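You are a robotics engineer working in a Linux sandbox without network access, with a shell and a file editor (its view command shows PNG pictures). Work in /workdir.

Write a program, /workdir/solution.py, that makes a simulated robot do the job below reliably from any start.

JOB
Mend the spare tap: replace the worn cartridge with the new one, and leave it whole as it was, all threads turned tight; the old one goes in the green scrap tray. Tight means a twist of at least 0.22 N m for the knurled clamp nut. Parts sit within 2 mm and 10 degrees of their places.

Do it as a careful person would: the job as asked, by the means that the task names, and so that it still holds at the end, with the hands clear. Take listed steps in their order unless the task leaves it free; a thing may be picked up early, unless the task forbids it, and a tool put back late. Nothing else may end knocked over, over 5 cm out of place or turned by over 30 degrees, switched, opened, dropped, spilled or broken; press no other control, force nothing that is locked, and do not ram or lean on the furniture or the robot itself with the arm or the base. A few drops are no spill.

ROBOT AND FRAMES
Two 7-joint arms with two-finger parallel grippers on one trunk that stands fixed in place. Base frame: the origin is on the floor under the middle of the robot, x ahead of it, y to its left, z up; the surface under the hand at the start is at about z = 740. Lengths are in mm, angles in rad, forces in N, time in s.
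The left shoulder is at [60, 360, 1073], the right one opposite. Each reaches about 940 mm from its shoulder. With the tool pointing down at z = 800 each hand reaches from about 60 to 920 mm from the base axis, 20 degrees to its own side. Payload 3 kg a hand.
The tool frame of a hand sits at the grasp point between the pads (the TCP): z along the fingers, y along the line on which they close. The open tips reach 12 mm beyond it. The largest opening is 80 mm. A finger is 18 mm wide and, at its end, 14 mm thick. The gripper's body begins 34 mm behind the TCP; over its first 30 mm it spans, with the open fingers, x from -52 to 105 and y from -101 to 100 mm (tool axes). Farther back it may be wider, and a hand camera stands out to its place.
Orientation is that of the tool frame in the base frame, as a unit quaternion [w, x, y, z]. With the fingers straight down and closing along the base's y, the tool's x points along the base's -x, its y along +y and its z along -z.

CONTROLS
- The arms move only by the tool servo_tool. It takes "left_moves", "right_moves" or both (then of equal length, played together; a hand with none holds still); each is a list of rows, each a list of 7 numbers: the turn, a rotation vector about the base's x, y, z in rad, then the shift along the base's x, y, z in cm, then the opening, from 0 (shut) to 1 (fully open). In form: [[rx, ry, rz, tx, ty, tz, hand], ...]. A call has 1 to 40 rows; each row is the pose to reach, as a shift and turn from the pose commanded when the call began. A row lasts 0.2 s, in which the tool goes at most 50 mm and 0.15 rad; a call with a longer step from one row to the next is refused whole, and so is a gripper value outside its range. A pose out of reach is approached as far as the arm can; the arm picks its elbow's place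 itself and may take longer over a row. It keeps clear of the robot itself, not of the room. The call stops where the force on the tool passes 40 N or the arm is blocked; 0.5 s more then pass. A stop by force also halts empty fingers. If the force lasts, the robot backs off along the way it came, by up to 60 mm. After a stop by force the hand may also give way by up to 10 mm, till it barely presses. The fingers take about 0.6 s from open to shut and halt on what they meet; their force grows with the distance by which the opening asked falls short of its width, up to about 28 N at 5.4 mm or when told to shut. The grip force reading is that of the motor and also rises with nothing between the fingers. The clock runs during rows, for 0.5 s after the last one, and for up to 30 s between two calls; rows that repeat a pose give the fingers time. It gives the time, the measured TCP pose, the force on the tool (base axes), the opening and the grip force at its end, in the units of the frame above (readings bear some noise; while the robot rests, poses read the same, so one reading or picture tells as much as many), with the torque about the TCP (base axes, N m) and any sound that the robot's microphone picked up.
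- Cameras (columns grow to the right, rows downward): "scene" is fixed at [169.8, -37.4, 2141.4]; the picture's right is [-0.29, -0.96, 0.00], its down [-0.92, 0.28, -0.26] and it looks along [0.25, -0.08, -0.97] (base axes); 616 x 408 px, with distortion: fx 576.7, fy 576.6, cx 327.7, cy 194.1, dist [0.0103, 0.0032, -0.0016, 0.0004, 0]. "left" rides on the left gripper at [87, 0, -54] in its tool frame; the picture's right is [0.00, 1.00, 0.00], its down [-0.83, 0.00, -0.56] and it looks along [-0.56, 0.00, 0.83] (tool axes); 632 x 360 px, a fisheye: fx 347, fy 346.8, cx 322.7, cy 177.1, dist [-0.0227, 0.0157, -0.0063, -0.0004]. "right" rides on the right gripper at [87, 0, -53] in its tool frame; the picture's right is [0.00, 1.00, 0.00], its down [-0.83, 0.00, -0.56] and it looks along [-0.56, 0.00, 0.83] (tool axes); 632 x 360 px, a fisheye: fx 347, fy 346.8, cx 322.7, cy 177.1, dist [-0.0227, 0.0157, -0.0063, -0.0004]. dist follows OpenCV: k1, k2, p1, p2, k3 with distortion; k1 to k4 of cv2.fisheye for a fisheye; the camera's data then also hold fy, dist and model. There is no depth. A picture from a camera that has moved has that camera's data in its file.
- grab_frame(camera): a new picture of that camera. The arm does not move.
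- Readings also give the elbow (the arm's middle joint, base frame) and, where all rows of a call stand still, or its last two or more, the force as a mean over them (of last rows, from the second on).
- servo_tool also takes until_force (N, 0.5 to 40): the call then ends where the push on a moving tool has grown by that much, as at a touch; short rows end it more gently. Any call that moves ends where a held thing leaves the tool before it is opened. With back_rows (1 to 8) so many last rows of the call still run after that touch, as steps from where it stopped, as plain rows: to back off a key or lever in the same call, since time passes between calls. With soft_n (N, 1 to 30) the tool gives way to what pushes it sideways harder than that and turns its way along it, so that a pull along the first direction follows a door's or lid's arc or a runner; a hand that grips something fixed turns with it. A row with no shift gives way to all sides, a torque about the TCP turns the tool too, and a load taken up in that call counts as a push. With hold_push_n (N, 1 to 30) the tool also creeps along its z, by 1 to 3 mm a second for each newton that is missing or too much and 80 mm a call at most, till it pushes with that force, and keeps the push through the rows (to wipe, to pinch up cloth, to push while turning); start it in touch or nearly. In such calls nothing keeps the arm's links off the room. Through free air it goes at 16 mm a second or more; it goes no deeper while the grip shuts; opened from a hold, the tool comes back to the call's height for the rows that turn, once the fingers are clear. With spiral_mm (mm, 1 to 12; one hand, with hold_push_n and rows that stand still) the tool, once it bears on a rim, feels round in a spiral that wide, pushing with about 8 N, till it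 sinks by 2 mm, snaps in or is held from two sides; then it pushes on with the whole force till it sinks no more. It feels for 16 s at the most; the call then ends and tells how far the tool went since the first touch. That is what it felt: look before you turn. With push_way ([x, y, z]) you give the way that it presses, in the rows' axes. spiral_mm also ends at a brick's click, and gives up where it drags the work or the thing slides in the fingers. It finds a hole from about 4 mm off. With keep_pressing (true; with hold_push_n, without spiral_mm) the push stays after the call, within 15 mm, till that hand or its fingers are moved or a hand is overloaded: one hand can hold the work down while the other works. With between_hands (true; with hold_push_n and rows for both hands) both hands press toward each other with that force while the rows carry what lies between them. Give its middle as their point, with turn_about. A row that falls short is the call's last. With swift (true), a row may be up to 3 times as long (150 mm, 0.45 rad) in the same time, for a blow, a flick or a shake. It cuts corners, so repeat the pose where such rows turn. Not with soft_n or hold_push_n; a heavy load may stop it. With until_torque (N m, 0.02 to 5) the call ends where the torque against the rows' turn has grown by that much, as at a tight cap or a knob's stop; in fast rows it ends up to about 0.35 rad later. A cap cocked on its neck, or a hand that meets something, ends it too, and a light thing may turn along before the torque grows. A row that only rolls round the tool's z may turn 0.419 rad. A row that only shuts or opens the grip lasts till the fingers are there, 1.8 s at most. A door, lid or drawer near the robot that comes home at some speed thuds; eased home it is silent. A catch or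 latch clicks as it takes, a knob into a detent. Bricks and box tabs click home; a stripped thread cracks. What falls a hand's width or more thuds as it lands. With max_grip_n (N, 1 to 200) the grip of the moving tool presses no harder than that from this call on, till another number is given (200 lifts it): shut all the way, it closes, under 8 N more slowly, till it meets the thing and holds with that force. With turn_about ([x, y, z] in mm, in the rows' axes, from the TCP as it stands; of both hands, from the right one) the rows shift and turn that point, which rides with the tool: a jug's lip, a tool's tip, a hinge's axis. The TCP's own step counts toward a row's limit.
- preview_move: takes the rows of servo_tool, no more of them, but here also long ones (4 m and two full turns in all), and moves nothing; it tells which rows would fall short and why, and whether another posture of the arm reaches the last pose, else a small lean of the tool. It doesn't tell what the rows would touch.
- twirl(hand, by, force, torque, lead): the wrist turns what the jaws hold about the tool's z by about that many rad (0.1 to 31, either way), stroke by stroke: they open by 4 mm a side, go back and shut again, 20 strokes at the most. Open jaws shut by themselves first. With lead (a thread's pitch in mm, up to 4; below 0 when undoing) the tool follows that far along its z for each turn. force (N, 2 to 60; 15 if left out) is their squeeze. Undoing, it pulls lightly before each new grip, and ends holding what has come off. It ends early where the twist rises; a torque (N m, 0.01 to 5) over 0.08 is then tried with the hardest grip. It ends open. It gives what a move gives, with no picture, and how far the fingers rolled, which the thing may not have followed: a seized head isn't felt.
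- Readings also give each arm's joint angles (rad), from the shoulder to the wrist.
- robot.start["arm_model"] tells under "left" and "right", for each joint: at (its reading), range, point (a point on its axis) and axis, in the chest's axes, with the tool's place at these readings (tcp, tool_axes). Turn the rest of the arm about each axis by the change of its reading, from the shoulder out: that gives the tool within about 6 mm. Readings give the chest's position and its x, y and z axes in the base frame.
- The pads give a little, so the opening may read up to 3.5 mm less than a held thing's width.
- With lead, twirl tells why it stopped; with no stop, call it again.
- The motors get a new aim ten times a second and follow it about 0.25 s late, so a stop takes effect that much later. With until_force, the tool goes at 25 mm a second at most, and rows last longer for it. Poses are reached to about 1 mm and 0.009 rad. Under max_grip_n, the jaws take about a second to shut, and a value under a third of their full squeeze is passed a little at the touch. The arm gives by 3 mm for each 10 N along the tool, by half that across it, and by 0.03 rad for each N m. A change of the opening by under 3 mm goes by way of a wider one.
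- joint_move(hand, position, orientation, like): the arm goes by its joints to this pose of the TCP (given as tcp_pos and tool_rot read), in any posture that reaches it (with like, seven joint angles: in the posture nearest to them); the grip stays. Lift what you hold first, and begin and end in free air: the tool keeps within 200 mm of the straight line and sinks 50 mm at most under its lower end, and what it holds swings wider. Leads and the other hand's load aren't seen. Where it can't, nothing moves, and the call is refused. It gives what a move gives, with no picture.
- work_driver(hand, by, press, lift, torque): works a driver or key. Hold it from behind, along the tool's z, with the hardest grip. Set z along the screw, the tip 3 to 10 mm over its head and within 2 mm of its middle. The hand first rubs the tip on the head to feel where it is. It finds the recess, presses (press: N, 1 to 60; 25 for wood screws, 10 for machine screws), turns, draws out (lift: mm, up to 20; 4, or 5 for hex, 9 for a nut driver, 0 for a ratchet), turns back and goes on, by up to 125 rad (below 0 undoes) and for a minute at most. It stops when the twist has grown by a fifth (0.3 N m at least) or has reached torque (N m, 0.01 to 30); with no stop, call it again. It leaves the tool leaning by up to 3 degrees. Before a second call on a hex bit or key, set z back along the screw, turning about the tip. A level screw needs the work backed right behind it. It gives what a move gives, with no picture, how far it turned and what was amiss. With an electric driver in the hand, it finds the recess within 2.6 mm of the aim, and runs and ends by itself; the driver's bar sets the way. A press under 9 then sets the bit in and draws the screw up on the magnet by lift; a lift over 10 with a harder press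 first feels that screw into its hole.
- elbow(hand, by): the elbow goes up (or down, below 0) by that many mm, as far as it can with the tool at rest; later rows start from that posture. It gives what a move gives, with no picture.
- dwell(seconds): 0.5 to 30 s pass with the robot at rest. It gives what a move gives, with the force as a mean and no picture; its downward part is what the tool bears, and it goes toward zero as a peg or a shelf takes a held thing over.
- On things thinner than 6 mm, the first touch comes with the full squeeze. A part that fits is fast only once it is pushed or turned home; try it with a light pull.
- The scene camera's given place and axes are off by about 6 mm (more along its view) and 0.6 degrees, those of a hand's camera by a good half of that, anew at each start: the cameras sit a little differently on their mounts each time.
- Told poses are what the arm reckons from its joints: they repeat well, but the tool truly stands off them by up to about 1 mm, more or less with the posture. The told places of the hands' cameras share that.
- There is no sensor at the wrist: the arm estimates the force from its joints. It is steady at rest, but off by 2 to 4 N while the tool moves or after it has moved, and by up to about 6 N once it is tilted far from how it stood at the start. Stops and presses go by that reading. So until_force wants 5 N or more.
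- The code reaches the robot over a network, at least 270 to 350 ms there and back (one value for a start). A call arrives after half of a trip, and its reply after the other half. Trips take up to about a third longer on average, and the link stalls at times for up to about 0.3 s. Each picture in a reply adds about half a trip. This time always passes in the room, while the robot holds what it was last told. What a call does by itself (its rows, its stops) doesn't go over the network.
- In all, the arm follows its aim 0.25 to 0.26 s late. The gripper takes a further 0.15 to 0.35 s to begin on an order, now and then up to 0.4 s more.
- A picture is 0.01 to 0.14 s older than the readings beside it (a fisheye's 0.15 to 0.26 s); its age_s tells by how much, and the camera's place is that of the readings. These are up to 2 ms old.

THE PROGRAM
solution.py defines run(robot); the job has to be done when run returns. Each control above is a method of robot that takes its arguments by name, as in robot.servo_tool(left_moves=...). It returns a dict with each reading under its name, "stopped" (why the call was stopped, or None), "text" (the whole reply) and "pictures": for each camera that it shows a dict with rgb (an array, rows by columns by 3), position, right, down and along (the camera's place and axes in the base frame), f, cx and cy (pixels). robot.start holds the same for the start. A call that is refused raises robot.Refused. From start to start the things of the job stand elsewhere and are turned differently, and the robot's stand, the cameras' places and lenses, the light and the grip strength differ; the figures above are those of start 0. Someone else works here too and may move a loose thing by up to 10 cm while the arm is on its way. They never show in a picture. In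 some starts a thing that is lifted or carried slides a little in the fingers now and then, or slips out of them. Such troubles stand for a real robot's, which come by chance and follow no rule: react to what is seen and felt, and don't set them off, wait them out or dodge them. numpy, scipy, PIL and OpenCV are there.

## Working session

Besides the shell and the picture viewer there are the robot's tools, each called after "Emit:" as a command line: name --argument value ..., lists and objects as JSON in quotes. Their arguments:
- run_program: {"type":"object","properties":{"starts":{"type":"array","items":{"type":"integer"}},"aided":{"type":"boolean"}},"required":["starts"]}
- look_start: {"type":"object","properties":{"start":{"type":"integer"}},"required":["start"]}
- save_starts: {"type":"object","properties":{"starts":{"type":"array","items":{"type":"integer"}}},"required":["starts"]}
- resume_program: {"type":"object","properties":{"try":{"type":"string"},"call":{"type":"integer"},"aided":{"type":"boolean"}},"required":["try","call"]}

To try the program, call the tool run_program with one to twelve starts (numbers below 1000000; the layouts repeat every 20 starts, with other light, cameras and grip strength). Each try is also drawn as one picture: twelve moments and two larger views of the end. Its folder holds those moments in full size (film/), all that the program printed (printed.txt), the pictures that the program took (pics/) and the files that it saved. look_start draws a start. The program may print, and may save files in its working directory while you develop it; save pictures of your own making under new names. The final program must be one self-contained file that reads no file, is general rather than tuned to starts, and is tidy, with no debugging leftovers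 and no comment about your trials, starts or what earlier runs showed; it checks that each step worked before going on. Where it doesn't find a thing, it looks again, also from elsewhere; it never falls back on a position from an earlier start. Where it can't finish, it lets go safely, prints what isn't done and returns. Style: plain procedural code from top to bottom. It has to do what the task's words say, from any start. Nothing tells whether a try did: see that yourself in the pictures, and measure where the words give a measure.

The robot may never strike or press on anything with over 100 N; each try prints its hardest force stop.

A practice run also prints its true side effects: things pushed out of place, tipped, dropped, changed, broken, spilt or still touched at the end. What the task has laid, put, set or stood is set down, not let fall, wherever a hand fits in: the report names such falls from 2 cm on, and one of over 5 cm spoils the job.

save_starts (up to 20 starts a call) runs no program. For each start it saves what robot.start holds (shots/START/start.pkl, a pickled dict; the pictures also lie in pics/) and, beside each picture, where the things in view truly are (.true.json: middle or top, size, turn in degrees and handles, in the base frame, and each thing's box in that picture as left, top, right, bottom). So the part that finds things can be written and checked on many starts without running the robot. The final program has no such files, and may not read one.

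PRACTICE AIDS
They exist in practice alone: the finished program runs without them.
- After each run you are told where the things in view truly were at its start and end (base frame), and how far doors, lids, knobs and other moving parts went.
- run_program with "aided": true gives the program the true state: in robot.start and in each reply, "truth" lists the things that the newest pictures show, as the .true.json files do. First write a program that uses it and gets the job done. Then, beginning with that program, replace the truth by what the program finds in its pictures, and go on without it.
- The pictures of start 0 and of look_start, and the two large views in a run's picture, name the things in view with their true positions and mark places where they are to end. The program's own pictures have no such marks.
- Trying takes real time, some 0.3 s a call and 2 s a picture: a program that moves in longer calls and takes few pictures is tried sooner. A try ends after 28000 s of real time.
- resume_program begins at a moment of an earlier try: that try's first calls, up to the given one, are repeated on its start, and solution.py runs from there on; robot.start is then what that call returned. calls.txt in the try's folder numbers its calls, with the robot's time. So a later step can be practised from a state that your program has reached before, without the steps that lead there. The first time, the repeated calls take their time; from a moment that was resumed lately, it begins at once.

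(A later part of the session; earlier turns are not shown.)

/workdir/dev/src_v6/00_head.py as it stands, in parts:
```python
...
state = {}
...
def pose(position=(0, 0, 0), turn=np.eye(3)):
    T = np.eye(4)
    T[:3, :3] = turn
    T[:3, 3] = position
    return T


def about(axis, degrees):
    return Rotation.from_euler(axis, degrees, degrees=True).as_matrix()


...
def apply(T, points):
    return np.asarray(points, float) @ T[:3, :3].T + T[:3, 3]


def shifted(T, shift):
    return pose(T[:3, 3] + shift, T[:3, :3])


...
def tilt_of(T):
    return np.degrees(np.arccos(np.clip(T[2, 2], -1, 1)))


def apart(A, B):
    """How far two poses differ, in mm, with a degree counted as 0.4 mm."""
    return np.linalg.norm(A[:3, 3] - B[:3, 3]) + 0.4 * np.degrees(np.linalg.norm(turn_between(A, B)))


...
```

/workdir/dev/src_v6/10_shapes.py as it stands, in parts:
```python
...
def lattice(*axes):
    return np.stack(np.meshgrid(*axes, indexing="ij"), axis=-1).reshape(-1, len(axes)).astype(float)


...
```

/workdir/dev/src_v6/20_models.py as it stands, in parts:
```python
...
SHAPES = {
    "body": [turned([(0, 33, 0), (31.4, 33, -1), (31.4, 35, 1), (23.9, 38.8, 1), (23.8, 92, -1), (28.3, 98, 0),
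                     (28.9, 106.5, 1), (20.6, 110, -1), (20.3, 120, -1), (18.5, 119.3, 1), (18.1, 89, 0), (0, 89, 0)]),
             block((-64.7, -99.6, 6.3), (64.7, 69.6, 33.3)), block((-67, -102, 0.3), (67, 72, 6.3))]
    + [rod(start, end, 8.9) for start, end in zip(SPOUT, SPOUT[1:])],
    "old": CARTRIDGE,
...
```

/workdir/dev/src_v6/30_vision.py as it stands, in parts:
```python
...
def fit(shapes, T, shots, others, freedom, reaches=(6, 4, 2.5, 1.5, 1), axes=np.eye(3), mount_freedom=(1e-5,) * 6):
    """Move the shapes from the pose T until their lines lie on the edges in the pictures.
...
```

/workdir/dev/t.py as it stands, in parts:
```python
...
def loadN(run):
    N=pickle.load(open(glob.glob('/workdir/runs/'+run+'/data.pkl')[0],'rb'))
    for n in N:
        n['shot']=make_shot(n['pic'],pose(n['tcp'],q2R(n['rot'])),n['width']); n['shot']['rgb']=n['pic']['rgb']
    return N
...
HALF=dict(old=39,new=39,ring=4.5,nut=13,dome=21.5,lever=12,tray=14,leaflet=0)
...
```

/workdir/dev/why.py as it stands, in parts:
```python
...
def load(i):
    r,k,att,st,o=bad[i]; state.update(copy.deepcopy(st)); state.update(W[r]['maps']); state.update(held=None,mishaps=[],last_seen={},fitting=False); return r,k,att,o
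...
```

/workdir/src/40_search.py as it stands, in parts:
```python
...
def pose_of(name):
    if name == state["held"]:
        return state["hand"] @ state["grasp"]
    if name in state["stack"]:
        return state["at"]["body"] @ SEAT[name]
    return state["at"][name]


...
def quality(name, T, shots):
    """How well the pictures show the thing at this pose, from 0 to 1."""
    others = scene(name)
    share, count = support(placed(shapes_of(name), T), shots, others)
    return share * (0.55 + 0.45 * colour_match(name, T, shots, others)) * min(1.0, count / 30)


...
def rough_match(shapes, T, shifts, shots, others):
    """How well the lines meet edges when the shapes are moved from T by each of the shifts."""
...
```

```bash
cd /workdir && cat src/70_job.py
```

```text
# ---------------------------------------------------------------- looking

SURE, CLEAR = 0.33, 0.47
STEM_TOP = TABLE + 167.6
PITCH = 1.5
THREAD = 3 * PITCH
CAMERA = np.array([87.0, 0.0, -53.0])


def view_of(spot, yaw, length):
    """The hand pose from which the camera looks at a spot from that far."""
    hand = hand_pose((0, 0, 0), yaw)
    return shifted(hand, spot - apply(hand, CAMERA + length * np.array([-0.56, 0, 0.83])))


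def near_tap(point, reach):
    return "body" in state["at"] and np.linalg.norm(point[:2] - state["at"]["body"][:2, 3]) < reach


def survey_bench(name):
    """Find the tap, calibrate the camera on it, and chart the bench with the tray and the new cartridge."""
    state.update(dict.fromkeys(CHARTS, np.full(MAP_SIZE, 999.0)), mount=np.eye(4), at={})
    shots, score = [], 0.0
    for place in ((450, -270, 1120), (480, 0, 1120), (400, -200, 1150), (520, -250, 1100)):
        if score < 0.3:
            move(hand_pose(place, 0, -15))
            shots.append(take_shot())
        if score < 0.3 and len(shots) > 1:
            learn_wood(shots)
            score, tap = best_of(search(name, [shot], colour_seeds(name, [shot], [100], 3), "standing")
                                 for shot in shots)
    if score < 0.3:
        raise Trouble("the tap was not found")
    count = len(shots)
    for yaw, height in ((-50, 260), (20, 215), (100, 250), (165, 215)):
        move(hand_pose(tap[:3, 3] + height * UP, yaw))
        shots.append(take_shot())
    for used in (count, count + 1, count + 4):
        tap = fit(tap_shapes(), tap, shots[:used], [], STANDING, (10, 8, 6, 4, 3, 2, 1.5, 1),
                  mount_freedom=(4, 4, 6, 0.006, 0.006, 0.006))
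    if min(quality(name, tap, [shot]) for shot in shots[count:]) < SURE:
        raise Setback("it was not made out from all sides")
    state["at"][name] = tap
    state["turning_place"] = tap[:2, 3] + (-50, 60)
    for other, height in (("tray", 4), ("new", 28)):
        score, T = search(other, shots[:count], colour_seeds(other, shots[:count], [height], 4), "standing")
        if score > 0.3:
            state["at"][other] = T
    map_bench(shots)
    locate("tray")
    locate("new")
    return True


def is_seated(name, T, proud):
    """Whether a part at T sits on its seat, or at most so far above it."""
    off = inverse(state["at"]["body"] @ SEAT[name]) @ T
    return (np.hypot(*off[:2, 3]) < 2.5 and -2.5 < off[2, 3] < 1.8 + proud and tilt_of(off) < 6
            and (name != "lever" or abs(yaw_of(off)) < 10))


def close_shots(spot, lengths):
    """Two pictures of a spot from different sides."""
    covers, obstacles, shots = scene(state["held"]), obstacles_now(), []
    views = [dict(cost=posture_cost(hand) + length / 15, hand=hand) for yaw in range(-60, 166, 15)
             for length in lengths for hand in [view_of(spot, yaw, length)]
             if load_points(hand)[:, 2].min(initial=np.inf) > TABLE + 90]
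    around = spot + lattice([-12, 12], [-12, 12], [0, 12])

    def more_cost(view):
        covered = hidden(covers, around, apply(view["hand"], CAMERA)).mean()
        return 3 * crowding(way_down(view["hand"]), 80, obstacles) + 40 * covered

    for _ in range(2):
        best = cheapest(views, more_cost)
        if best:
            travel(best["hand"])
            shots.append(take_shot())
            views = [view for view in views if abs(hand_yaw(view["hand"]) - hand_yaw(best["hand"])) > 70]
    return shots


def examine(name, spot):
    """Look at a spot from close by, for the thing's likeliest pose around there and its quality."""
    shots = close_shots(spot, (200, 240, 290, 350) if name in SEAT else (330, 380))
    if not shots:
        return 0.0, None
    seeds = [seed for seed in colour_seeds(name, shots, [100] if name == "body" else [12, 45], 4)
             if np.linalg.norm((seed - spot)[:2]) < 130]
    if name not in SEAT:
        return search(name, shots, [spot] + seeds, "standing")
    on_seat = fit(SHAPES[name], state["at"]["body"] @ SEAT[name], shots, scene(), ANYHOW, (4, 3, 2, 1.5, 1))
    score, T = best_of([(quality(name, on_seat, shots), on_seat), search(name, shots, [spot] + seeds, "resting")])
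    if score < 0.55:
        seeds = [spot, spot + 30 * UP] if spot[2] > TABLE + 90 else [seed + 15 * UP for seed in [spot] + seeds[:1]]
        leaning_score, leaning = search(name, shots, seeds, "leaning")
        score, T = best_of([(score, T), (leaning_score - 0.04, leaning)])
    if name == "lever":  # on its side, it looks much the same either way round
        rolled = fit(SHAPES[name], T @ pose((0, 0, 16.8), about("x", 180)), shots, scene(), ANYHOW, (4, 3, 2, 1.5, 1))
        score, T = best_of([(score, T), (credit(name, rolled, shots) - 0.01, rolled)])
    return score, T


def likely_spots(name):
    """Spots where a missing thing may be: where it was last, on the tap, and what one overview after another shows."""
    if name in state["last_seen"]:
        last = state["last_seen"][name]
        spots = [middle_of(name, last)]
        if name in SEAT:
            below = np.array([*spots[0][:2], floor_at(spots[0]) + 12])
            spots = [middle_of(name, state["at"]["body"] @ SEAT[name]), below]
        yield from spots if near_tap(last[:3, 3], 20) else spots[::-1]
    shots = []
    for x, y, yaw in ((-20, -110, 0), (-20, 140, 0), (60, -40, 160), (50, -130, 90), (50, 60, -70), (-60, 0, 20)):
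        travel(hand_pose((*state["turning_place"] + (x, y), 1100), yaw, -15))
        shots = shots[-2:] + [take_shot()]
        seeds = colour_seeds(name, shots, [100] if name == "body" else [12, 45], 5)
        finds = [search(name, shots, [seed], "resting" if name in SEAT else "standing") for seed in seeds]
        yield from [middle_of(name, T) for score, T in sorted(finds, key=lambda find: -find[0])[:2] if score > 0.22]


def locate(name):
    """See to it that a thing's place is known. The search ends at a clear find, or else takes the best one."""
    if is_known(name):
        return
    if name != "body":
        locate("body")
    if not state["held"]:
        state["opening"] = 1.0
    finds, tried = [(0.0, None)], []
    for spot in likely_spots(name):
        possible = (name == "body" or near_tap(spot, 480)) and on_map("to_tall", spot) > -10
        if possible and all(np.linalg.norm(spot - other) > 25 for other in tried):
            tried.append(spot)
            finds.append(examine(name, spot))
        if best_of(finds)[0] > CLEAR - 0.08 * (name == "old") - 0.01 * len(tried):
            break
    score, T = best_of(finds)
    if score < SURE:
        raise Trouble(f"the {name} was not found")
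    if name == "ring" and T[2, 2] < 0:
        T = T @ pose((0, 0, 9), about("x", 180))
    if name in SEAT and is_seated(name, T, THREAD * (name == "nut")):
        state["stack"].append(name)
    else:
        state["at"][name] = T


def confirm(name, shot):
    """Correct a thing's place by a picture from close by, and tell whether it is about where it was."""
    before = state["at"][name]
    fits = [fit(shapes_of(name), before @ pose(turn=about("z", yaw)), [shot], scene(name), STANDING)
            for yaw in ((0, 30, -30) if name in ("old", "new") else (0,))]
    score, T = best_of((quality(name, T, [shot]), T) for T in fits)
    if score < SURE - 0.06 * (apart(before, T) < 4):
        forget(name)
        locate(name)
        return False
    state["at"][name] = T
    return apart(before, T) < 6


def check_grasp(shot):
    """See how the held part sits in the fingers, and tell whether that is about as was thought."""
    name, hand, before = state["held"], state["hand"], pose_of(state["held"])
    finds = [(quality(name, before, [shot]) + 0.05, before)]
    for sideways in ([0], range(-10, 11)):
        shifts = lattice(sideways, [0], range(-10, 22)) @ hand[:3, :3].T
        freedom = (5 if len(sideways) > 1 else 1e-3, 1e-3, 5, 1e-5, 0.2, 0.2 if name == "lever" else 1e-5)
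        for pitch in (0, 12, -12, 25, -25):
            T = hand @ pose(turn=about("y", pitch)) @ state["grasp"]
            T = shifted(T, shifts[rough_match(SHAPES[name], T, shifts, [shot], []).argmax()])
            T = fit(SHAPES[name], T, [shot], [], freedom, (3, 2, 1.5, 1), hand[:3, :3])
            finds.append((quality(name, T, [shot]) - 0.004 * apart(before, T) - 0.1 * (len(sideways) > 1), T))
    score, T = best_of(finds)
    if score < SURE - 0.05 or apart(before, T) < 2:
        return True
    state["grasp"] = inverse(hand) @ T
    return apart(before, T) < 4


def check_groove(shot):
    """Dark stripes on the new cartridge mark the ends of its groove: see whether one faces the camera."""
    T = pose_of("new")
    camera = apply(inverse(T), camera_of(shot)[:3, 3])
    facing = 90 * round(np.degrees(np.arctan2(camera[1], camera[0])) / 90)
    angles = np.radians(facing + np.arange(-36, 37, 1.5))
    spots = np.array([[(17.2 * np.cos(angle), 17.2 * np.sin(angle), z) for angle in angles] for z in range(17, 31, 2)])
    tints = sample(shot["tints"], project(shot, apply(T, spots))).mean(0)
    blue = tints[:, 0] + tints[:, 2]
    striped = np.median(blue) - blue[14:-14].min() > 0.3
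    if striped == (facing % 180 == 0):
        state["grasp"] = state["grasp"] @ pose(turn=about("z", 90))


# ---------------------------------------------------------------- handling parts

TIGHT = 0.22
NUT_GRIP = 34.0
STROKE = (-55.0, 145.0)  # the hand's yaws between which it turns the nut

# The height above the bench at which each part, coming down, first meets the tap.
ENTRY = {"old": 120.0, "new": 120.0, "ring": 137.0, "nut": 120.0, "dome": 136.0, "lever": 167.6}


def touch(target, step=10.0, force=7.0):
    """Go to a hand pose, but stop at a touch; tell by how much the hand stayed short of it."""
    move(target, step, until_force=force)
    return np.linalg.norm(target[:3, 3] - state["hand"][:3, 3])


def let_go(spare=SPARE_OPENING):
    """Open the fingers and draw them back."""
    state["held"] = None
    set_fingers(state["width"] + spare)
    move(backed(state["hand"], 50), 15.0)


def lift_clear(back=0):
    """Gently draw the held part back by so much, or else lift it off the tap; tell whether it came."""
    top = TABLE + 135 if state["held"] in ("old", "new") else STEM_TOP
    height = max(top + 15 - load_points(state["hand"])[:, 2].min(), 15)
    return touch(backed(state["hand"], back) if back else raised(state["hand"], height), 5.0, 12.0) < 5


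def push(shift, pressing):
    """Shift the hand slowly, pressing down or not; tell whether it was held up."""
    if not pressing:
        return touch(shifted(state["hand"], shift), 5.0, 15.0) > np.linalg.norm(shift) / 2
    rows = [row()] * 5 + [row(shift=share * shift) for share in np.linspace(0, 1, int(np.linalg.norm(shift) / 6) + 1)]
    return bool(servo(rows, hold_push_n=6, push_way=[0, 0, -1]))


def nudge(name, plan):
    """Push or roll a part with the shut fingers."""
    state["opening"] = 0.0
    travel(backed(plan["hand"], 70), plan["hand"], shifted(plan["hand"], plan["shift"]))
    before = pose_of(name)
    if confirm(name, take_shot()):
        hand = shifted(plan["hand"], (middle_of(name, pose_of(name)) - middle_of(name, before)) * [1, 1, 0])
        blocked = touch(backed(hand, 6)) > 3
        if not blocked:
            touch(hand, 2.0, 5.0)
            blocked = push(plan["shift"], plan["on_top"])
        move(backed(state["hand"], 70), 15.0)
        forget(name)
        locate(name)
        if blocked or np.linalg.norm(middle_of(name, pose_of(name)) - middle_of(name, before)) < 6:
            raise mishap(plan["hand"], "it does not let itself be pushed")


def make_room(name):
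    """Clear the way to a part that cannot be gripped: take up a neighbour, or else push the part itself."""
    T = pose_of(name)
    for other in SEAT:
        if other != name and other in state["at"] and np.linalg.norm((pose_of(other) - T)[:2, 3]) < 180:
            if plan_grasp(name, T, 3, other) and plan_grasp(other, pose_of(other), 3):
                return pick(other)
    plan = name not in state["stack"] and plan_nudge(name)
    if not plan:
        raise Trouble("there is no room to grip it")
    return nudge(name, plan)


def pick(name):
    """Take a part, off the tap or from wherever it lies."""
    if state["held"]:
        spots = free_spots(state["held"])
        set_down(state["held"], [(cost + max(0.0, 170 - np.linalg.norm(spot[:2] - pose_of(name)[:2, 3])), spot)
                                 for cost, spot in spots])
    for part in SEAT:
        locate(part)
    for _ in range(5):
        seated, before = name in state["stack"], pose_of(name)
        plan = name == "lever" and plan_roll(before)
        if plan:
            nudge(name, plan)
            raise Setback("it had fallen over")
        plan = plan_grasp(name, before, 0) or not seated and plan_grasp(name, before, 3)
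        if not plan:
            make_room(name)
            raise Setback("there was no room to grip it")
        opening = min(80.0, plan["opening"])
        state["opening"] = opening / 80
        travel(backed(plan["hand"], plan["back"]), plan["hand"])
        if confirm("body" if seated else name, take_shot()):
            break
    else:
        raise Setback("it does not stay in one place")
    T = pose_of(name)
    hand = T @ inverse(before) @ plan["hand"]
    blocked = touch(hand) > 4
    if not blocked:
        set_fingers(0)
    if blocked or not -4.5 < state["width"] - plan["width"] < 2:
        set_fingers(opening)
        move(backed(hand, plan["back"]), 15.0)
        forget(name)
        raise mishap(hand, "the fingers did not get hold of it")
    if plan["rank"]:  # should it lie like this again, another grip gets its turn
        state["mishaps"].append(hand)
    grasp = inverse(hand) @ T
    grasp[[0, 2], 3] += (inverse(state["hand"]) @ hand)[[0, 2], 3]
    if seated and name == "nut":
        unscrew(opening)
    forget(name)
    state.update(held=name, grasp=grasp, fitting=plan["rank"] == 0)
    if not lift_clear(0 if near_tap(T[:3, 3], 25) else plan["back"]):
        forget(name)
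        let_go()
        raise Setback("it sticks")
    shot = take_shot()
    check_grasp(shot)
    if name == "new" and state["fitting"]:
        check_groove(shot)


def turn_nut(yaw, rise):
    """Turn the gripped nut by one stroke. If that meets with force, the tap may have shifted."""
    if roll_to(yaw, rise):
        let_go()
        forget("body")
        raise Setback("it jams")


def unscrew(opening):
    """Turn the gripped nut stroke by stroke until a light pull lifts it off its thread."""
    rise = PITCH * (STROKE[1] - STROKE[0]) / 360
    bottom = state["hand"][:3, 3]
    for stroke in range(14):
        pulled = raised(state["hand"], 8)
        touch(pulled, 2.0)
        if state["hand"][2, 3] > pulled[2, 3] - 4:
            return
        set_fingers(opening)
        roll_to(STROKE[0])
        move(hand_pose(bottom + min(stroke * rise, THREAD) * UP, STROKE[0]))
        set_fingers(0)
        turn_nut(STROKE[1], rise)
    let_go()
    raise Trouble("it does not come off its thread")


def set_down(name, spots):
    """Set the held part down on one of the spots."""
    plan = plan_rest(name, spots)
    if not plan:
        raise Trouble("there is no room to set it down")
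    travel(raised(plan["hand"], 35), plan["hand"])
    shot = take_shot()
    if not check_grasp(shot):
        raise Setback("it slid in the fingers")
    if floor_at(plan["settled"][:3, 3]) > TABLE and not confirm("tray", shot):
        raise Setback("the tray was moved")
    if touch(raised(plan["hand"], 8), force=6.0) < 2:
        touch(raised(plan["hand"], 0 if plan["fall"] else -6), 2.0, 5.0)
    if state["hand"][2, 3] - plan["hand"][2, 3] > 22:
        move(raised(state["hand"], 60), 15.0)
        raise mishap(plan["hand"], "something is in the way")
    state["at"][name] = plan["settled"]
    let_go(SPARE_OPENING if hand_lean(state["hand"]) < 10 else 8)
    if plan["rank"] == 1:
        confirm(name, take_shot())
    else:
        forget(name)


def plan_seat(name):
    """The hand pose at which the held part is home, or the nut on top of its thread."""
    seats = seatings(name, state["grasp"])
    if not seats:
        raise Setback("it is askew in the fingers")
    seat = cheapest(seats, lambda option: min(crowding([option["hand"]], 80, []), RANK)) or seats[0]
    return raised(seat["hand"], THREAD * (name == "nut"))


def put_on(name):
    """Slide the held part onto its seat, let go, and see that it sits there."""
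    bottom = SEAT[name][2, 3] + THREAD * (name == "nut")
    top = 135 if name == "new" else STEM_TOP - TABLE
    travel(raised(plan_seat(name), top + 15 - bottom))
    shot = take_shot()
    if not check_grasp(shot):
        raise Setback("it slid in the fingers")
    if not confirm("body", shot):
        raise Setback("the tap was moved")
    seat = plan_seat(name)
    travel(raised(seat, top + 10 - bottom))
    if touch(raised(seat, ENTRY[name] + 4 - bottom), force=6.0) < 2:
        touch(raised(seat, -5), 2.0, 6.0)
    short, before = state["hand"][2, 3] - seat[2, 3], np.inf
    while 1.5 < short < before - 1:
        servo([row()] * 5, hold_push_n=8, spiral_mm=4, push_way=[0, 0, -1])
        short, before = state["hand"][2, 3] - seat[2, 3], short
    if short > 2.5:
        state["fitting"] = False
        lift_clear()
        raise Setback(f"it stays {short:.0f} mm short of its seat")
    state["stack"].append(name)
    let_go()
    check_seat(name, THREAD * (name == "nut"))


def check_seat(name, proud):
    """See that the part on top of the tap sits there, at most so far above its seat."""
    shot = take_shot()
    confirm("body", shot)
    seat = pose_of(name)
    forget(name)
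    freedom = (0.1, 0.1, 5, 0.01, 0.02, 0.05 if name == "lever" else 1e-5)
    T = fit(SHAPES[name], raised(seat, proud), [shot], scene(), freedom)
    if quality(name, T, [shot]) < SURE or not is_seated(name, T, proud):
        raise Setback("it does not sit right")
    state["stack"].append(name)


def reach_round_nut(place):
    """Wind the open hand back to the start of a stroke, with the nut between the fingers."""
    roll_to(STROKE[1])
    if touch(hand_pose(place, STROKE[1])) > 3:
        raise Setback("the fingers do not get round it")


def twist_in_turning():
    """Turn the hand on in short steps, and tell the mean twist against that in N m."""
    twists = []
    for _ in range(6):
        servo([row((0, 0, -0.065 * count)) for count in range(1, 5)])
        twists.append(state["twist"])
    return np.mean(twists[1:])


def tighten():
    """Run the nut down its thread and turn it until it is tight. The pads slip before the thread could strip."""
    _, height, width, back, _ = GRIPS["nut"][0]
    place, turns = apply(pose_of("nut"), (0, 0, height + back)), (STROKE[1] - STROKE[0]) / 360
    state["opening"] = (width + SPARE_OPENING) / 80
    travel(hand_pose(place + 50 * UP, STROKE[1]))
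    for stroke in range(5):
        reach_round_nut(place + (THREAD - stroke * turns * PITCH) * UP)
        set_fingers(0, force=NUT_GRIP)
        turn_nut(STROKE[0], -turns * PITCH - 0.8)
        set_fingers(width + SPARE_OPENING)
    for _ in range(6):
        reach_round_nut(place)
        take_in(state["robot"].twirl(hand="right", by=3.0, force=NUT_GRIP, torque=TIGHT + 0.1, lead=PITCH))
        reach_round_nut(place)
        idle = twist_in_turning()
        set_fingers(0, force=NUT_GRIP)
        twist = twist_in_turning() - idle
        set_fingers(width + SPARE_OPENING)
        if twist >= TIGHT:
            break
    move(raised(state["hand"], 50), 15.0)
    check_seat("nut", 0.0)
    print(f"The clamp nut holds a twist of {twist:.2f} N m.")
    return twist >= TIGHT


# ---------------------------------------------------------------- the job

def stands_on_bench(name):
    T = state["at"][name]
    return tilt_of(T) < 8 and T[2, 3] < TABLE + 8


def lies_in_tray(name):
    skin = apply(inverse(state["at"]["tray"]) @ state["at"][name], SKINS[name])
    return np.abs(skin[:, :2]).max() < 57 and skin[:, 2].min() < 12


def take_off(name):
    locate("body")
    locate(name)
    if name in state["at"] and stands_on_bench(name):
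        return True
    if state["held"] != name:
        pick(name)
    set_down(name, free_spots(name))
    return False


def scrap(name):
    for needed in ("body", name, "tray"):
        locate(needed)
    if name in state["at"] and lies_in_tray(name):
        return True
    if state["held"] != name:
        pick(name)
    set_down(name, tray_spots() + [(cost + RANK, spot) for cost, spot in free_spots(name)])
    return False


def put_back(name):
    locate("body")
    locate(name)
    if name in state["stack"]:
        return name != "nut" or tighten()
    if state["held"] != name:
        pick(name)
    if state["fitting"] and seatings(name, state["grasp"]):
        put_on(name)
    else:
        set_down(name, free_spots(name))
    return False


def check_tray(name):
    """Look once more whether the worn cartridge is in the tray."""
    if name in state["at"] and "tray" in state["at"]:
        shots = close_shots(middle_of(name, state["at"][name]), (200, 240, 290))
        if all(quality(name, state["at"][name], [shot]) < SURE - 0.05 for shot in shots):
            forget("tray")
            forget(name)
    return scrap(name)


def persist(step, name):
    """Work at a step until it tells that it is done."""
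    for _ in range(24):
        try:
            if step(name):
                return
        except (Setback, state["robot"].Refused) as setback:
            print(f"{name}: {setback}")
    raise Trouble("it did not work in many tries")


def empty_hand(name):
    if state["held"]:
        locate("body")
        set_down(name, free_spots(name))
    return True


def withdraw():
    """Set down what is still held, and lift the open hand clear."""
    try:
        persist(empty_hand, state["held"])
    except Trouble:
        print(f"There is no place for the {state['held']}; it is lowered where it is.")
        state["held"] = None
        touch(raised(state["hand"], TABLE + 12 - state["hand"][2, 3]), force=6.0)
    set_fingers(min(80.0, state["width"] + SPARE_OPENING))
    move(raised(state["hand"], max(0.0, 1080 - state["hand"][2, 3])))


STEPS = [(survey_bench, "body", "find the tap, the tray and the new cartridge"),
         (take_off, "lever", "take off the lever"),
         (take_off, "dome", "take off the dome"),
         (take_off, "nut", "unscrew the clamp nut"),
         (take_off, "ring", "take off the thrust ring"),
         (scrap, "old", "put the worn cartridge in the tray"),
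         (put_back, "new", "put in the new cartridge"),
         (put_back, "ring", "put back the thrust ring"),
         (put_back, "nut", "screw the clamp nut tight"),
         (put_back, "dome", "put back the dome"),
         (put_back, "lever", "put back the lever"),
         (check_tray, "old", "see that the worn cartridge is still in the tray")]


def run(robot):
    state.update(robot=robot, mount=np.eye(4), at={}, last_seen={}, mishaps=[], bumped=False, held=None,
                 opening=1.0, stack=["old", "ring", "nut", "dome", "lever"], arm=robot.start["arm_model"]["right"],
                 chest=pose(robot.start["chest position"], np.transpose(robot.start["chest axes"])))
    take_in(robot.start)
    park_left_arm()
    for number, (step, name, words) in enumerate(STEPS):
        try:
            persist(step, name)
        except Trouble as trouble:
            print(f"Could not {words}: {trouble}.")
            print("Not done:", "; ".join(words for _, _, words in STEPS[number:]))
            break
    else:
        print("The tap is mended.")
    withdraw()
```

```bash
cd /workdir && cat dev/g1.py dev/hook.py dev/c5.py dev/build.sh dev/brief.sh; nproc
```

```text
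exec(open('/workdir/dev/t.py').read())
from multiprocessing import Pool
def one(run):
    out=[]; N=loadN(run); state.update(pickle.load(open('/workdir/runs/'+run+'/maps.pkl','rb')))
    for i,n in enumerate(N):
        k=n['held']
        if not k or k not in n['truth'] or not n['tag'].endswith(k): continue
        state.update(pickle.loads(pickle.dumps(n['state'])))
        c=lambda T: apply(T,(-33.5,0,12) if k=='lever' else (0,0,HALF[k]))
        tr=np.array(n['truth'][k]['centre']); b=c(pose_of(k))-tr
        if np.linalg.norm(b)>40: continue
        r=check_grasp(n['shot']); a=c(pose_of(k))-tr
        out.append((run,i,k,r,b.round(1),a.round(1),round(quality(k,pose_of(k),[n['shot']]),2)))
    return out
if __name__=='__main__':
    runs=[r.split('/')[-2] for p in sys.argv[1:] for r in sorted(glob.glob('/workdir/runs/'+p+'/data.pkl'))]
    R=sum(Pool(6).map(one,runs),[])
    print(len(R),'checks; off by >3.5 before',sum(np.linalg.norm(r[4])>3.5 for r in R),'after',sum(np.linalg.norm(r[5])>3.5 for r in R))
    for r in R:
        if np.linalg.norm(r[5])>3.5 or np.linalg.norm(r[4])>3.5 or not r[3]: print(*r)

# ================= dev hooks
import pickle,time,traceback
LOG=[]
def log(*a): LOG.append(' '.join(str(x) for x in a))
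np.set_printoptions(precision=1,suppress=True,linewidth=200)
NAMES=dict(lever='spare tap lever',dome='brass dome',nut='knurled clamp nut',ring='thrust ring',old='worn cartridge',new='new cartridge',tray='green scrap tray',body='spare tap body',leaflet='tap leaflet')
KN={};N=[];TAG=[''];CALLS=[0]
HALF=dict(old=39,new=39,ring=4.5,nut=13,dome=21.5,lever=12,tray=14,leaflet=0)
def true_pose(k,t):
    c=np.array(t['centre'],float)
    if k=='body':
        R=about('z',t['yaw']+90); return pose([*(c-R@[0,-38,0])[:2],740],R)
    if k=='lever':
        R=about('z',t['yaw']+90)@about('y',-t['tilt']); return pose(c-R@[-33.5,0,12],R)
    R=about('z',t['yaw'])@about('y',t['tilt']); return pose(c-R@[0,0,HALF[k]],R)
def upd(r):
    for t in r.get('truth',[]):
        for k,n in NAMES.items():
            if t['name']==n and 'centre' in t: KN[k]=t
def TP(k): return true_pose(k,KN[k])
def st(k): t=KN.get(k); return 'TRUE %s(c=%s yaw %d tilt %d)'%(k,t['centre'],t['yaw'],t['tilt']) if t else ''
def cen(k,T): return apply(T,{'body':(0,-38,68),'lever':(-33.5,0,12)}.get(k,(0,0,HALF.get(k,0))))
def desc(T): return '%s yaw %.1f tilt %.1f'%(T[:3,3],yaw_of(T),tilt_of(T))
def cdesc(k,T): return 'c=%s yaw %.1f tilt %.1f'%(cen(k,T),yaw_of(T),tilt_of(T)) if T is not None else 'None'
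_take_in=take_in
def take_in(r):
    upd(r); state['reply']=r; s=r.get('stopped')
    try: return _take_in(r)
    finally:
        H=state['hand']
        log('     t=%.0f %s y%.0f t%.0f F%s Tz%.2f w%.1f g%.0f q%s el=%d %s'%(r['clock'],H[:3,3],hand_yaw(H),180-tilt_of(H),r['right_force'],r['right_torque'][2],r['right_grip_width'],r['right_grasp_force'],np.array(r['right_joint angles']),r['right_elbow'][1],'STOP '+s.replace('the force on the tool changed by as much as was asked','TOUCH').replace(' (right hand)','').split('; the comm')[0][:110] if s else ''),r.get('sound') or '')
def take_shot():
    r=state['robot'].grab_frame(camera='right'); upd(r); L=state['reply']
    N.append(dict(tag=TAG[0],held=state.get('held'),truth=dict(KN),tcp=L['right_tcp_pos'],rot=L['right_tool_rot'],width=L['right_grip_width'],pic=r['pictures']['right'],
      state=pickle.loads(pickle.dumps({k:v for k,v in state.items() if k not in('robot','reply','to_clutter','to_edge','to_tall')}))))
    if 'to_tall' in state: MAPS.update({k:state[k] for k in('to_clutter','to_edge','to_tall')})
    log('     shot',len(N)-1)
    return make_shot(r['pictures']['right'],state['hand'],state['width'])
MAPS={};DEPTH=[0]
QS=[]
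_quality=quality
def quality(name,T,shots):
    q=_quality(name,T,shots); QS.append((q,name,T)); return q
def traced(fn):
    def f(*a,**k):
        name=next((x for x in a if isinstance(x,str)),state.get('held') or '')
        if fn.__name__ in('pick','set_down','put_on','tighten','unscrew','nudge','swivel_to'): TAG[0]=fn.__name__+' '+name; log('#',TAG[0])
        n=len(QS); t=time.process_time()
        DEPTH[0]+=fn.__name__ in('plan_rest','plan_nudge')
        try: r=fn(*a,**k); DEPTH[0]-=fn.__name__ in('plan_rest','plan_nudge')
        except (Setback,Trouble) as e: log('  !!',fn.__name__,name,e); raise
        dt=time.process_time()-t
        if fn.__name__ in('confirm','check_grasp','check_seat','examine','search') and QS[n:]:
            mine=[x for x in QS[n:] if x[1]==name][:3 if fn.__name__=='confirm' else None]
            q,_,T=max(mine,key=lambda x:x[0]) if fn.__name__ not in('examine','search') else (r[0],0,r[1])
            log('  ',fn.__name__,name,a[-1] if fn.__name__=='search' else '%.2f'%r[0] if fn.__name__=='examine' else r,'q=%.2f'%q,cdesc(name,T),'| grasp '+desc(inverse(state['hand'])@T)+' was '+desc(state['grasp']) if fn.__name__=='check_grasp' else '',st(name),'%.1fs'%dt if dt>1 else '')
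        if fn.__name__ in('plan_grasp','plan_rest','plan_nudge') and (fn.__name__!='plan_grasp' or not DEPTH[0]):
            log('  ',fn.__name__,name,r and 'cost %.1f hand %s y%.0f lean %.0f fall %.1f'%(r['cost'],r['hand'][:3,3],hand_yaw(r['hand']),hand_lean(r['hand']),r.get('fall',0))+(' shift %s top %s'%(r['shift'],r['on_top']) if 'shift' in r else ''),'%.1fs'%dt)
        return r
    return f
for _n in ('pick','set_down','put_on','tighten','unscrew','confirm','check_grasp','check_seat','examine','search','plan_grasp','plan_rest','plan_nudge','nudge','swivel_to','locate','check_groove'): globals()[_n]=traced(globals()[_n])
CHECK={};RESUME=None;DROP=None;DROPS={}
def snap(): return pickle.dumps({k:v for k,v in state.items() if k not in('robot','reply','to_clutter','to_edge','to_tall')})
def dump(): pickle.dump(N,open('data.pkl','wb')); pickle.dump(MAPS,open('maps.pkl','wb')); pickle.dump(CHECK,open('check.pkl','wb')); open('log.txt','w').write('\n'.join(LOG)+'\n')
class Proxy:
    def __init__(s,r): s.r=r; s.start=r.start; s.Refused=r.Refused
    def __getattr__(s,k):
        def f(**a):
            CALLS[0]+=1
            if CALLS[0]>LIMIT[0]: raise RuntimeError('call limit')
            return getattr(s.r,k)(**a)
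        return f
LIMIT=[2000]
_persist=persist
def persist(step,name):
    def one(name):
        i=[k for k,x in enumerate(ALLSTEPS) if x[0] is step and x[1]==name]
        if i: CHECK[CALLS[0]]=(i[0],snap(),pickle.dumps(DROPS)); log('@',CALLS[0],step.__name__,name)
        return step(name)
    return _persist(one,name)
ALLSTEPS=list(STEPS)
_move=move
def move(target,step=40.0,**o):
    name=state['held']
    if name and name in DROPS:
        L=np.linalg.norm(target[:3,3]-state['hand'][:3,3])*(2 if o else 1); DROPS[name]-=L
        if DROPS[name]<0:
            share=1+DROPS.pop(name)/L
            way=between(state['hand'],target,step); k=min(int(share*len(way)),len(way)-1,30)
            rows=[row_to(h) for h in way[:k+2]]
            rows+=[list(rows[-1]) for _ in range(3)]
            for r in rows[k:]: r[6]=min(1.0,(state['width']+12)/80)
            log('  ** DROP',name,'at',way[k][:3,3])
            _take_in(state['robot'].servo_tool(right_moves=rows)); move_up=raised(state['hand'],0)
            state['opening']=rows[-1][6]; forget(name); raise Setback('injected drop')
    return _move(target,step,**o)
_run=run
def run(robot):
    global STEPS,RNG
    robot=Proxy(robot)
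    RNG=np.random.default_rng(int(abs(robot.start['right_tcp_pos'][0]*10+robot.start['right_tcp_pos'][1]*1000)))
    if DROP:
        for k in DROP: DROPS[k]=RNG.uniform(30,550 if k in('old','new') else 1100)
    try:
        if RESUME:
            d='/workdir/runs/%s/'%RESUME[0]; i,st_,dr=pickle.load(open(d+'check.pkl','rb'))[RESUME[1]]
            CALLS[0]=RESUME[1]; LIMIT[0]+=RESUME[1]; MAPS.update(pickle.load(open(d+'maps.pkl','rb'))); MAPS.update({k:np.where(v<0,0.5-ndimage.distance_transform_edt(v<0),ndimage.distance_transform_edt(v>=0)-0.5)*MAP_CELL for k,v in MAPS.items()}); state.update(MAPS); state.update(pickle.loads(st_)); state['robot']=robot; state.setdefault('bumped',False); state.setdefault('arm',pickle.load(open('/workdir/shots/0/start.pkl','rb'))['arm_model']['right']); state.setdefault('chest',pose((0,0,1073)))
            if not DROP: DROPS.update(pickle.loads(dr))
            take_in(robot.start)
            for step,name,words in STEPS[i:RESUME[2] if len(RESUME)>2 else None]: persist(step,name)
            print('done'); withdraw()
        else: _run(robot)
    except Exception: log(traceback.format_exc()); print(traceback.format_exc()[-300:])
    finally: dump()
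DROP=['lever','dome','nut','ring','old','new']
#!/bin/bash
cd /workdir; cat src/*.py "$@" > solution.py; python3 -m py_compile solution.py && wc -l solution.py
#!/bin/bash
# brief.sh RUN : the notable lines of a log
grep -v "shot " /workdir/runs/$1/log.txt | awk '/^     t=/ { if ($0 ~ /STOP/ && $0 !~ /TOUCH|it sank|twist at/ || $0 ~ /crack/) {sub(/F\[.*STOP/,"STOP"); sub(/stopped in row/,"row"); print}; next } /^@/ {at=$2; next} /^   search/ {next} /check_grasp.* True/ {next} /confirm.* True|check_seat/ { if (match($0,/q=0\.[0-3][0-5]/)) print; next } /plan_/ { if ($0 !~ /cost [0-9]?[0-9]\.[0-9] /) print; next} /^#/ {next} /!!|\*\*/ {print $0 " (@" at ")"; next} {sub(/\| grasp.*TRUE/,"TRUE"); print}' | sed 's/  */ /g; s/\.0//g' | cut -c1-${2:-170}
2
```

```bash
cd /workdir && cat dev/t.py; cat > dev/g2.py <<'EOF'
exec(open('/workdir/dev/t.py').read())
from PIL import Image
run=sys.argv[1]; N=loadN(run); state.update(pickle.load(open('/workdir/runs/'+run+'/maps.pkl','rb')))
for i in map(int,sys.argv[2:]):
    n=N[i]; k=n['held']; state.update(pickle.loads(pickle.dumps(n['state']))); shot=n['shot']
    c=lambda T: apply(T,(-33.5,0,12) if k=='lever' else (0,0,HALF[k]))
    tr=np.array(n['truth'][k]['centre']); print(i,k,n['tag'],n['truth'][k],'width',n['width'])
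    name, hand, before = state["held"], state["hand"], pose_of(state["held"])
    print(' before q',round(quality(name,before,[shot]),2),(c(before)-tr).round(1))
    for sideways in ([0], range(-10, 11)):
        shifts = lattice(sideways, [0], range(-10, 22)) @ hand[:3, :3].T
        freedom = (5 if len(sideways) > 1 else 1e-3, 1e-3, 5, 1e-5, 0.2, 0.2 if name == "lever" else 1e-5)
        for pitch in (0, 12, -12, 25, -25):
            T = hand @ pose(turn=about("y", pitch)) @ state["grasp"]
            T = shifted(T, shifts[rough_match(SHAPES[name], T, shifts, [shot], []).argmax()])
            T = fit(SHAPES[name], T, [shot], [], freedom, (3, 2, 1.5, 1), hand[:3, :3])
            print('  ',len(sideways),pitch,round(quality(name, T, [shot]),2),round(apart(before,T),1),(c(T)-tr).round(1),round(tilt_of(T)))
    Image.fromarray(n['pic']['rgb']).resize((1264,720)).save('/workdir/dev/a.png')
EOF
OMP_NUM_THREADS=1 python3 dev/g2.py 038_start50 23; OMP_NUM_THREADS=1 python3 dev/g2.py 041_start210 23 24
```

```text
import pickle,glob,time,sys,json
import numpy as np
np.set_printoptions(precision=2,suppress=True,linewidth=180)
for f in sorted(glob.glob('/workdir/src/*.py')): exec(compile(open(f).read(),f,'exec'))
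state['mount']=np.eye(4)
def q2R(q): return Rotation.from_quat([q[1],q[2],q[3],q[0]]).as_matrix()
def loadN(run):
    N=pickle.load(open(glob.glob('/workdir/runs/'+run+'/data.pkl')[0],'rb'))
    for n in N:
        n['shot']=make_shot(n['pic'],pose(n['tcp'],q2R(n['rot'])),n['width']); n['shot']['rgb']=n['pic']['rgb']
    return N
def draw(shot,shapes,others=[],z=3,size=(210,240),centre=None,sp=4):
    P,px,nn=seen_lines(shapes,shot,others,sp)
    rgb=shot['rgb']
    im=cv2.resize(rgb[:,:,::-1],None,fx=z,fy=z,interpolation=cv2.INTER_CUBIC)
    for p in px: cv2.circle(im,tuple(np.round(((p+.5)*z-.5)*8).astype(int)),8,(255,255,0),-1,cv2.LINE_AA,3)
    c=(project(shot,np.array(centre,float)) if centre is not None else (px.min(0)+px.max(0))/2 if len(px) else np.array([316,180]))
    x0=int(np.clip(c[0]-size[0]/2,0,632-size[0])); y0=int(np.clip(c[1]-size[1]/2,0,360-size[1]))
    return im[int(y0*z):int(y0*z)+int(size[1]*z),int(x0*z):int(x0*z)+int(size[0]*z)][::-1,::-1].copy()
def sheet(ims,cols,out='/workdir/dev/a.png'):
    ims=list(ims)
    while len(ims)%cols: ims.append(ims[0]*0)
    cv2.imwrite(out,np.vstack([np.hstack(ims[i:i+cols]) for i in range(0,len(ims),cols)]))
def stack(names): 
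    out=list(SHAPES['body'])
    for k in names: out+=placed(SHAPES[k],SEAT[k])
    return out
def desc(T): return '%s yaw %.1f tilt %.1f'%(T[:3,3],yaw_of(T),tilt_of(T))
def mdesc(): M=state['mount']; return 'mount %s %s'%(M[:3,3],np.degrees(Rotation.from_matrix(M[:3,:3]).as_rotvec()))
HALF=dict(old=39,new=39,ring=4.5,nut=13,dome=21.5,lever=12,tray=14,leaflet=0)
def true_pose(k,t):
    c=np.array(t['centre'],float)
    if k=='body':
        R=about('z',t['yaw']+90); return pose([*(c-R@[0,-38,0])[:2],740],R)
    if k=='lever':
        R=about('z',t['yaw']+90)@about('y',-t['tilt']); return pose(c-R@[-33.5,0,12],R)
    R=about('z',t['yaw'])@about('y',t['tilt']); return pose(c-R@[0,0,HALF[k]],R)
def world(n): return {k:true_pose(k,t) for k,t in n['truth'].items() if k!='leaflet'}
def restore(run,i,N=None):
    N=N or loadN(run); state.update(pickle.load(open('/workdir/runs/'+run+'/maps.pkl','rb'))); state.update(pickle.loads(pickle.dumps(N[i]['state']))); resign(); return N
def resign():
    for k in ('to_clutter','to_edge','to_tall'):
        b=state[k]<0; state[k]=np.where(b,0.5-ndimage.distance_transform_edt(b),ndimage.distance_transform_edt(~b)-0.5)*MAP_CELL
def mapim():
    im=np.dstack([(state['to_tall']<0)*255,(state['to_edge']>0)*120,(state['to_clutter']<0)*255]).astype(np.uint8)
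    for p in skin_of(scene()): im[tuple(np.round((p[:2]-MAP_CORNER)/4).astype(int))]=255
    return cv2.resize(im[::-1,::-1],None,fx=2,fy=2,interpolation=cv2.INTER_NEAREST)

S0=pickle.load(open('/workdir/shots/0/start.pkl','rb'))
class Mock:
    n=0
    def preview_move(s,**k): Mock.n+=1; return {'text':'every row is in reach'}
state.update(dict.fromkeys(CHARTS, np.full(MAP_SIZE, 999.0)),robot=Mock(),arm=S0['arm_model']['right'],chest=pose((0,0,1073)),joints=np.array(S0['right_joint angles']),hand=pose(S0['right_tcp_pos'],q2R(S0['right_tool_rot'])),bumped=False,opening=1.0)
def goto(h): state['joints']=postures(state['joints'],[state['hand'],h])[-1]; state['hand']=h
23 old pick old {'name': 'worn cartridge', 'centre': [460.0, -187.0, 916.0], 'size': [35.0, 35.0, 78.0], 'yaw': -90.0, 'tilt': 0, 'foot_top_z': [877.0, 955.0]} width 9.2
 before q 0.28 [-1.2  0.3 13. ]
   1 0 0.27 4.0 [-2.3  0.3  9.7] 2
   1 12 0.25 23.4 [-4.6  0.4  2.1] 16
   1 -12 0.25 26.6 [ 3.7  0.4 -3.9] 14
   1 25 0.15 42.4 [-12.9   0.4  -5. ] 26
   1 -25 0.24 41.7 [ 9.2  0.3 -1.8] 28
   21 0 0.3 9.9 [-2.2  0.3  4.9] 3
   21 12 0.24 8.8 [ 3.4  0.2 14.6] 12
   21 -12 0.35 14.5 [-4.   0.4  0.7] 6
   21 25 0.12 42.9 [-16.5   0.4  -2.3] 24
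   21 -25 0.22 33.2 [ 2.   0.4 -6.1] 22
23 old pick old {'name': 'worn cartridge', 'centre': [460.0, -187.0, 912.0], 'size': [35.0, 35.0, 78.0], 'yaw': -90.0, 'tilt': 1, 'foot_top_z': [873.0, 951.0]} width 8.8
 before q 0.16 [ 0.2  0.9 17.1]
   1 0 0.21 10.3 [-1.3  0.9  7.7] 3
   1 12 0.2 23.6 [-5.6  0.9  3.8] 12
   1 -12 0.21 29.6 [ 6.7  1.  -4.3] 12
   1 25 0.11 42.9 [-11.4   0.9  -2.4] 25
   1 -25 0.19 42.0 [10.2  1.   1.8] 29
   21 0 0.23 9.8 [-1.5  0.9  9.2] 5
   21 12 0.15 29.7 [-13.4   0.9   4.5] 12
   21 -12 0.27 22.6 [-1.4  1.  -0.1] 13
   21 25 0.12 51.4 [-19.3   0.9   1. ] 28
   21 -25 0.21 33.2 [ 1.6  1.  -2. ] 25
24 old set_down old {'name': 'worn cartridge', 'centre': [438.0, -20.0, 797.0], 'size': [35.0, 35.0, 78.0], 'yaw': -60.0, 'tilt': 1, 'foot_top_z': [757.0, 836.0]} width 8.8
 before q 0.14 [ 0.   0.4 20.9]
   1 0 0.21 10.6 [-2.6 -1.1 11.9] 4
   1 12 0.13 21.6 [-2.9 -1.3 13.7] 16
   1 -12 0.23 30.2 [ 5.7  3.6 -1.3] 11
   1 25 0.07 41.8 [-10.1  -5.5  29.9] 26
   1 -25 0.14 41.2 [9.9 6.1 5.9] 26
   21 0 0.19 16.5 [2.5 1.8 5. ] 1
   21 12 0.22 18.3 [1.1 1.  8.5] 12
   21 -12 0.33 25.6 [-2.7 -1.2 -0.4] 12
   21 25 0.11 48.1 [-18.9 -10.6   5.2] 23
   21 -25 0.22 34.3 [3.4 2.3 1.2] 23
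```

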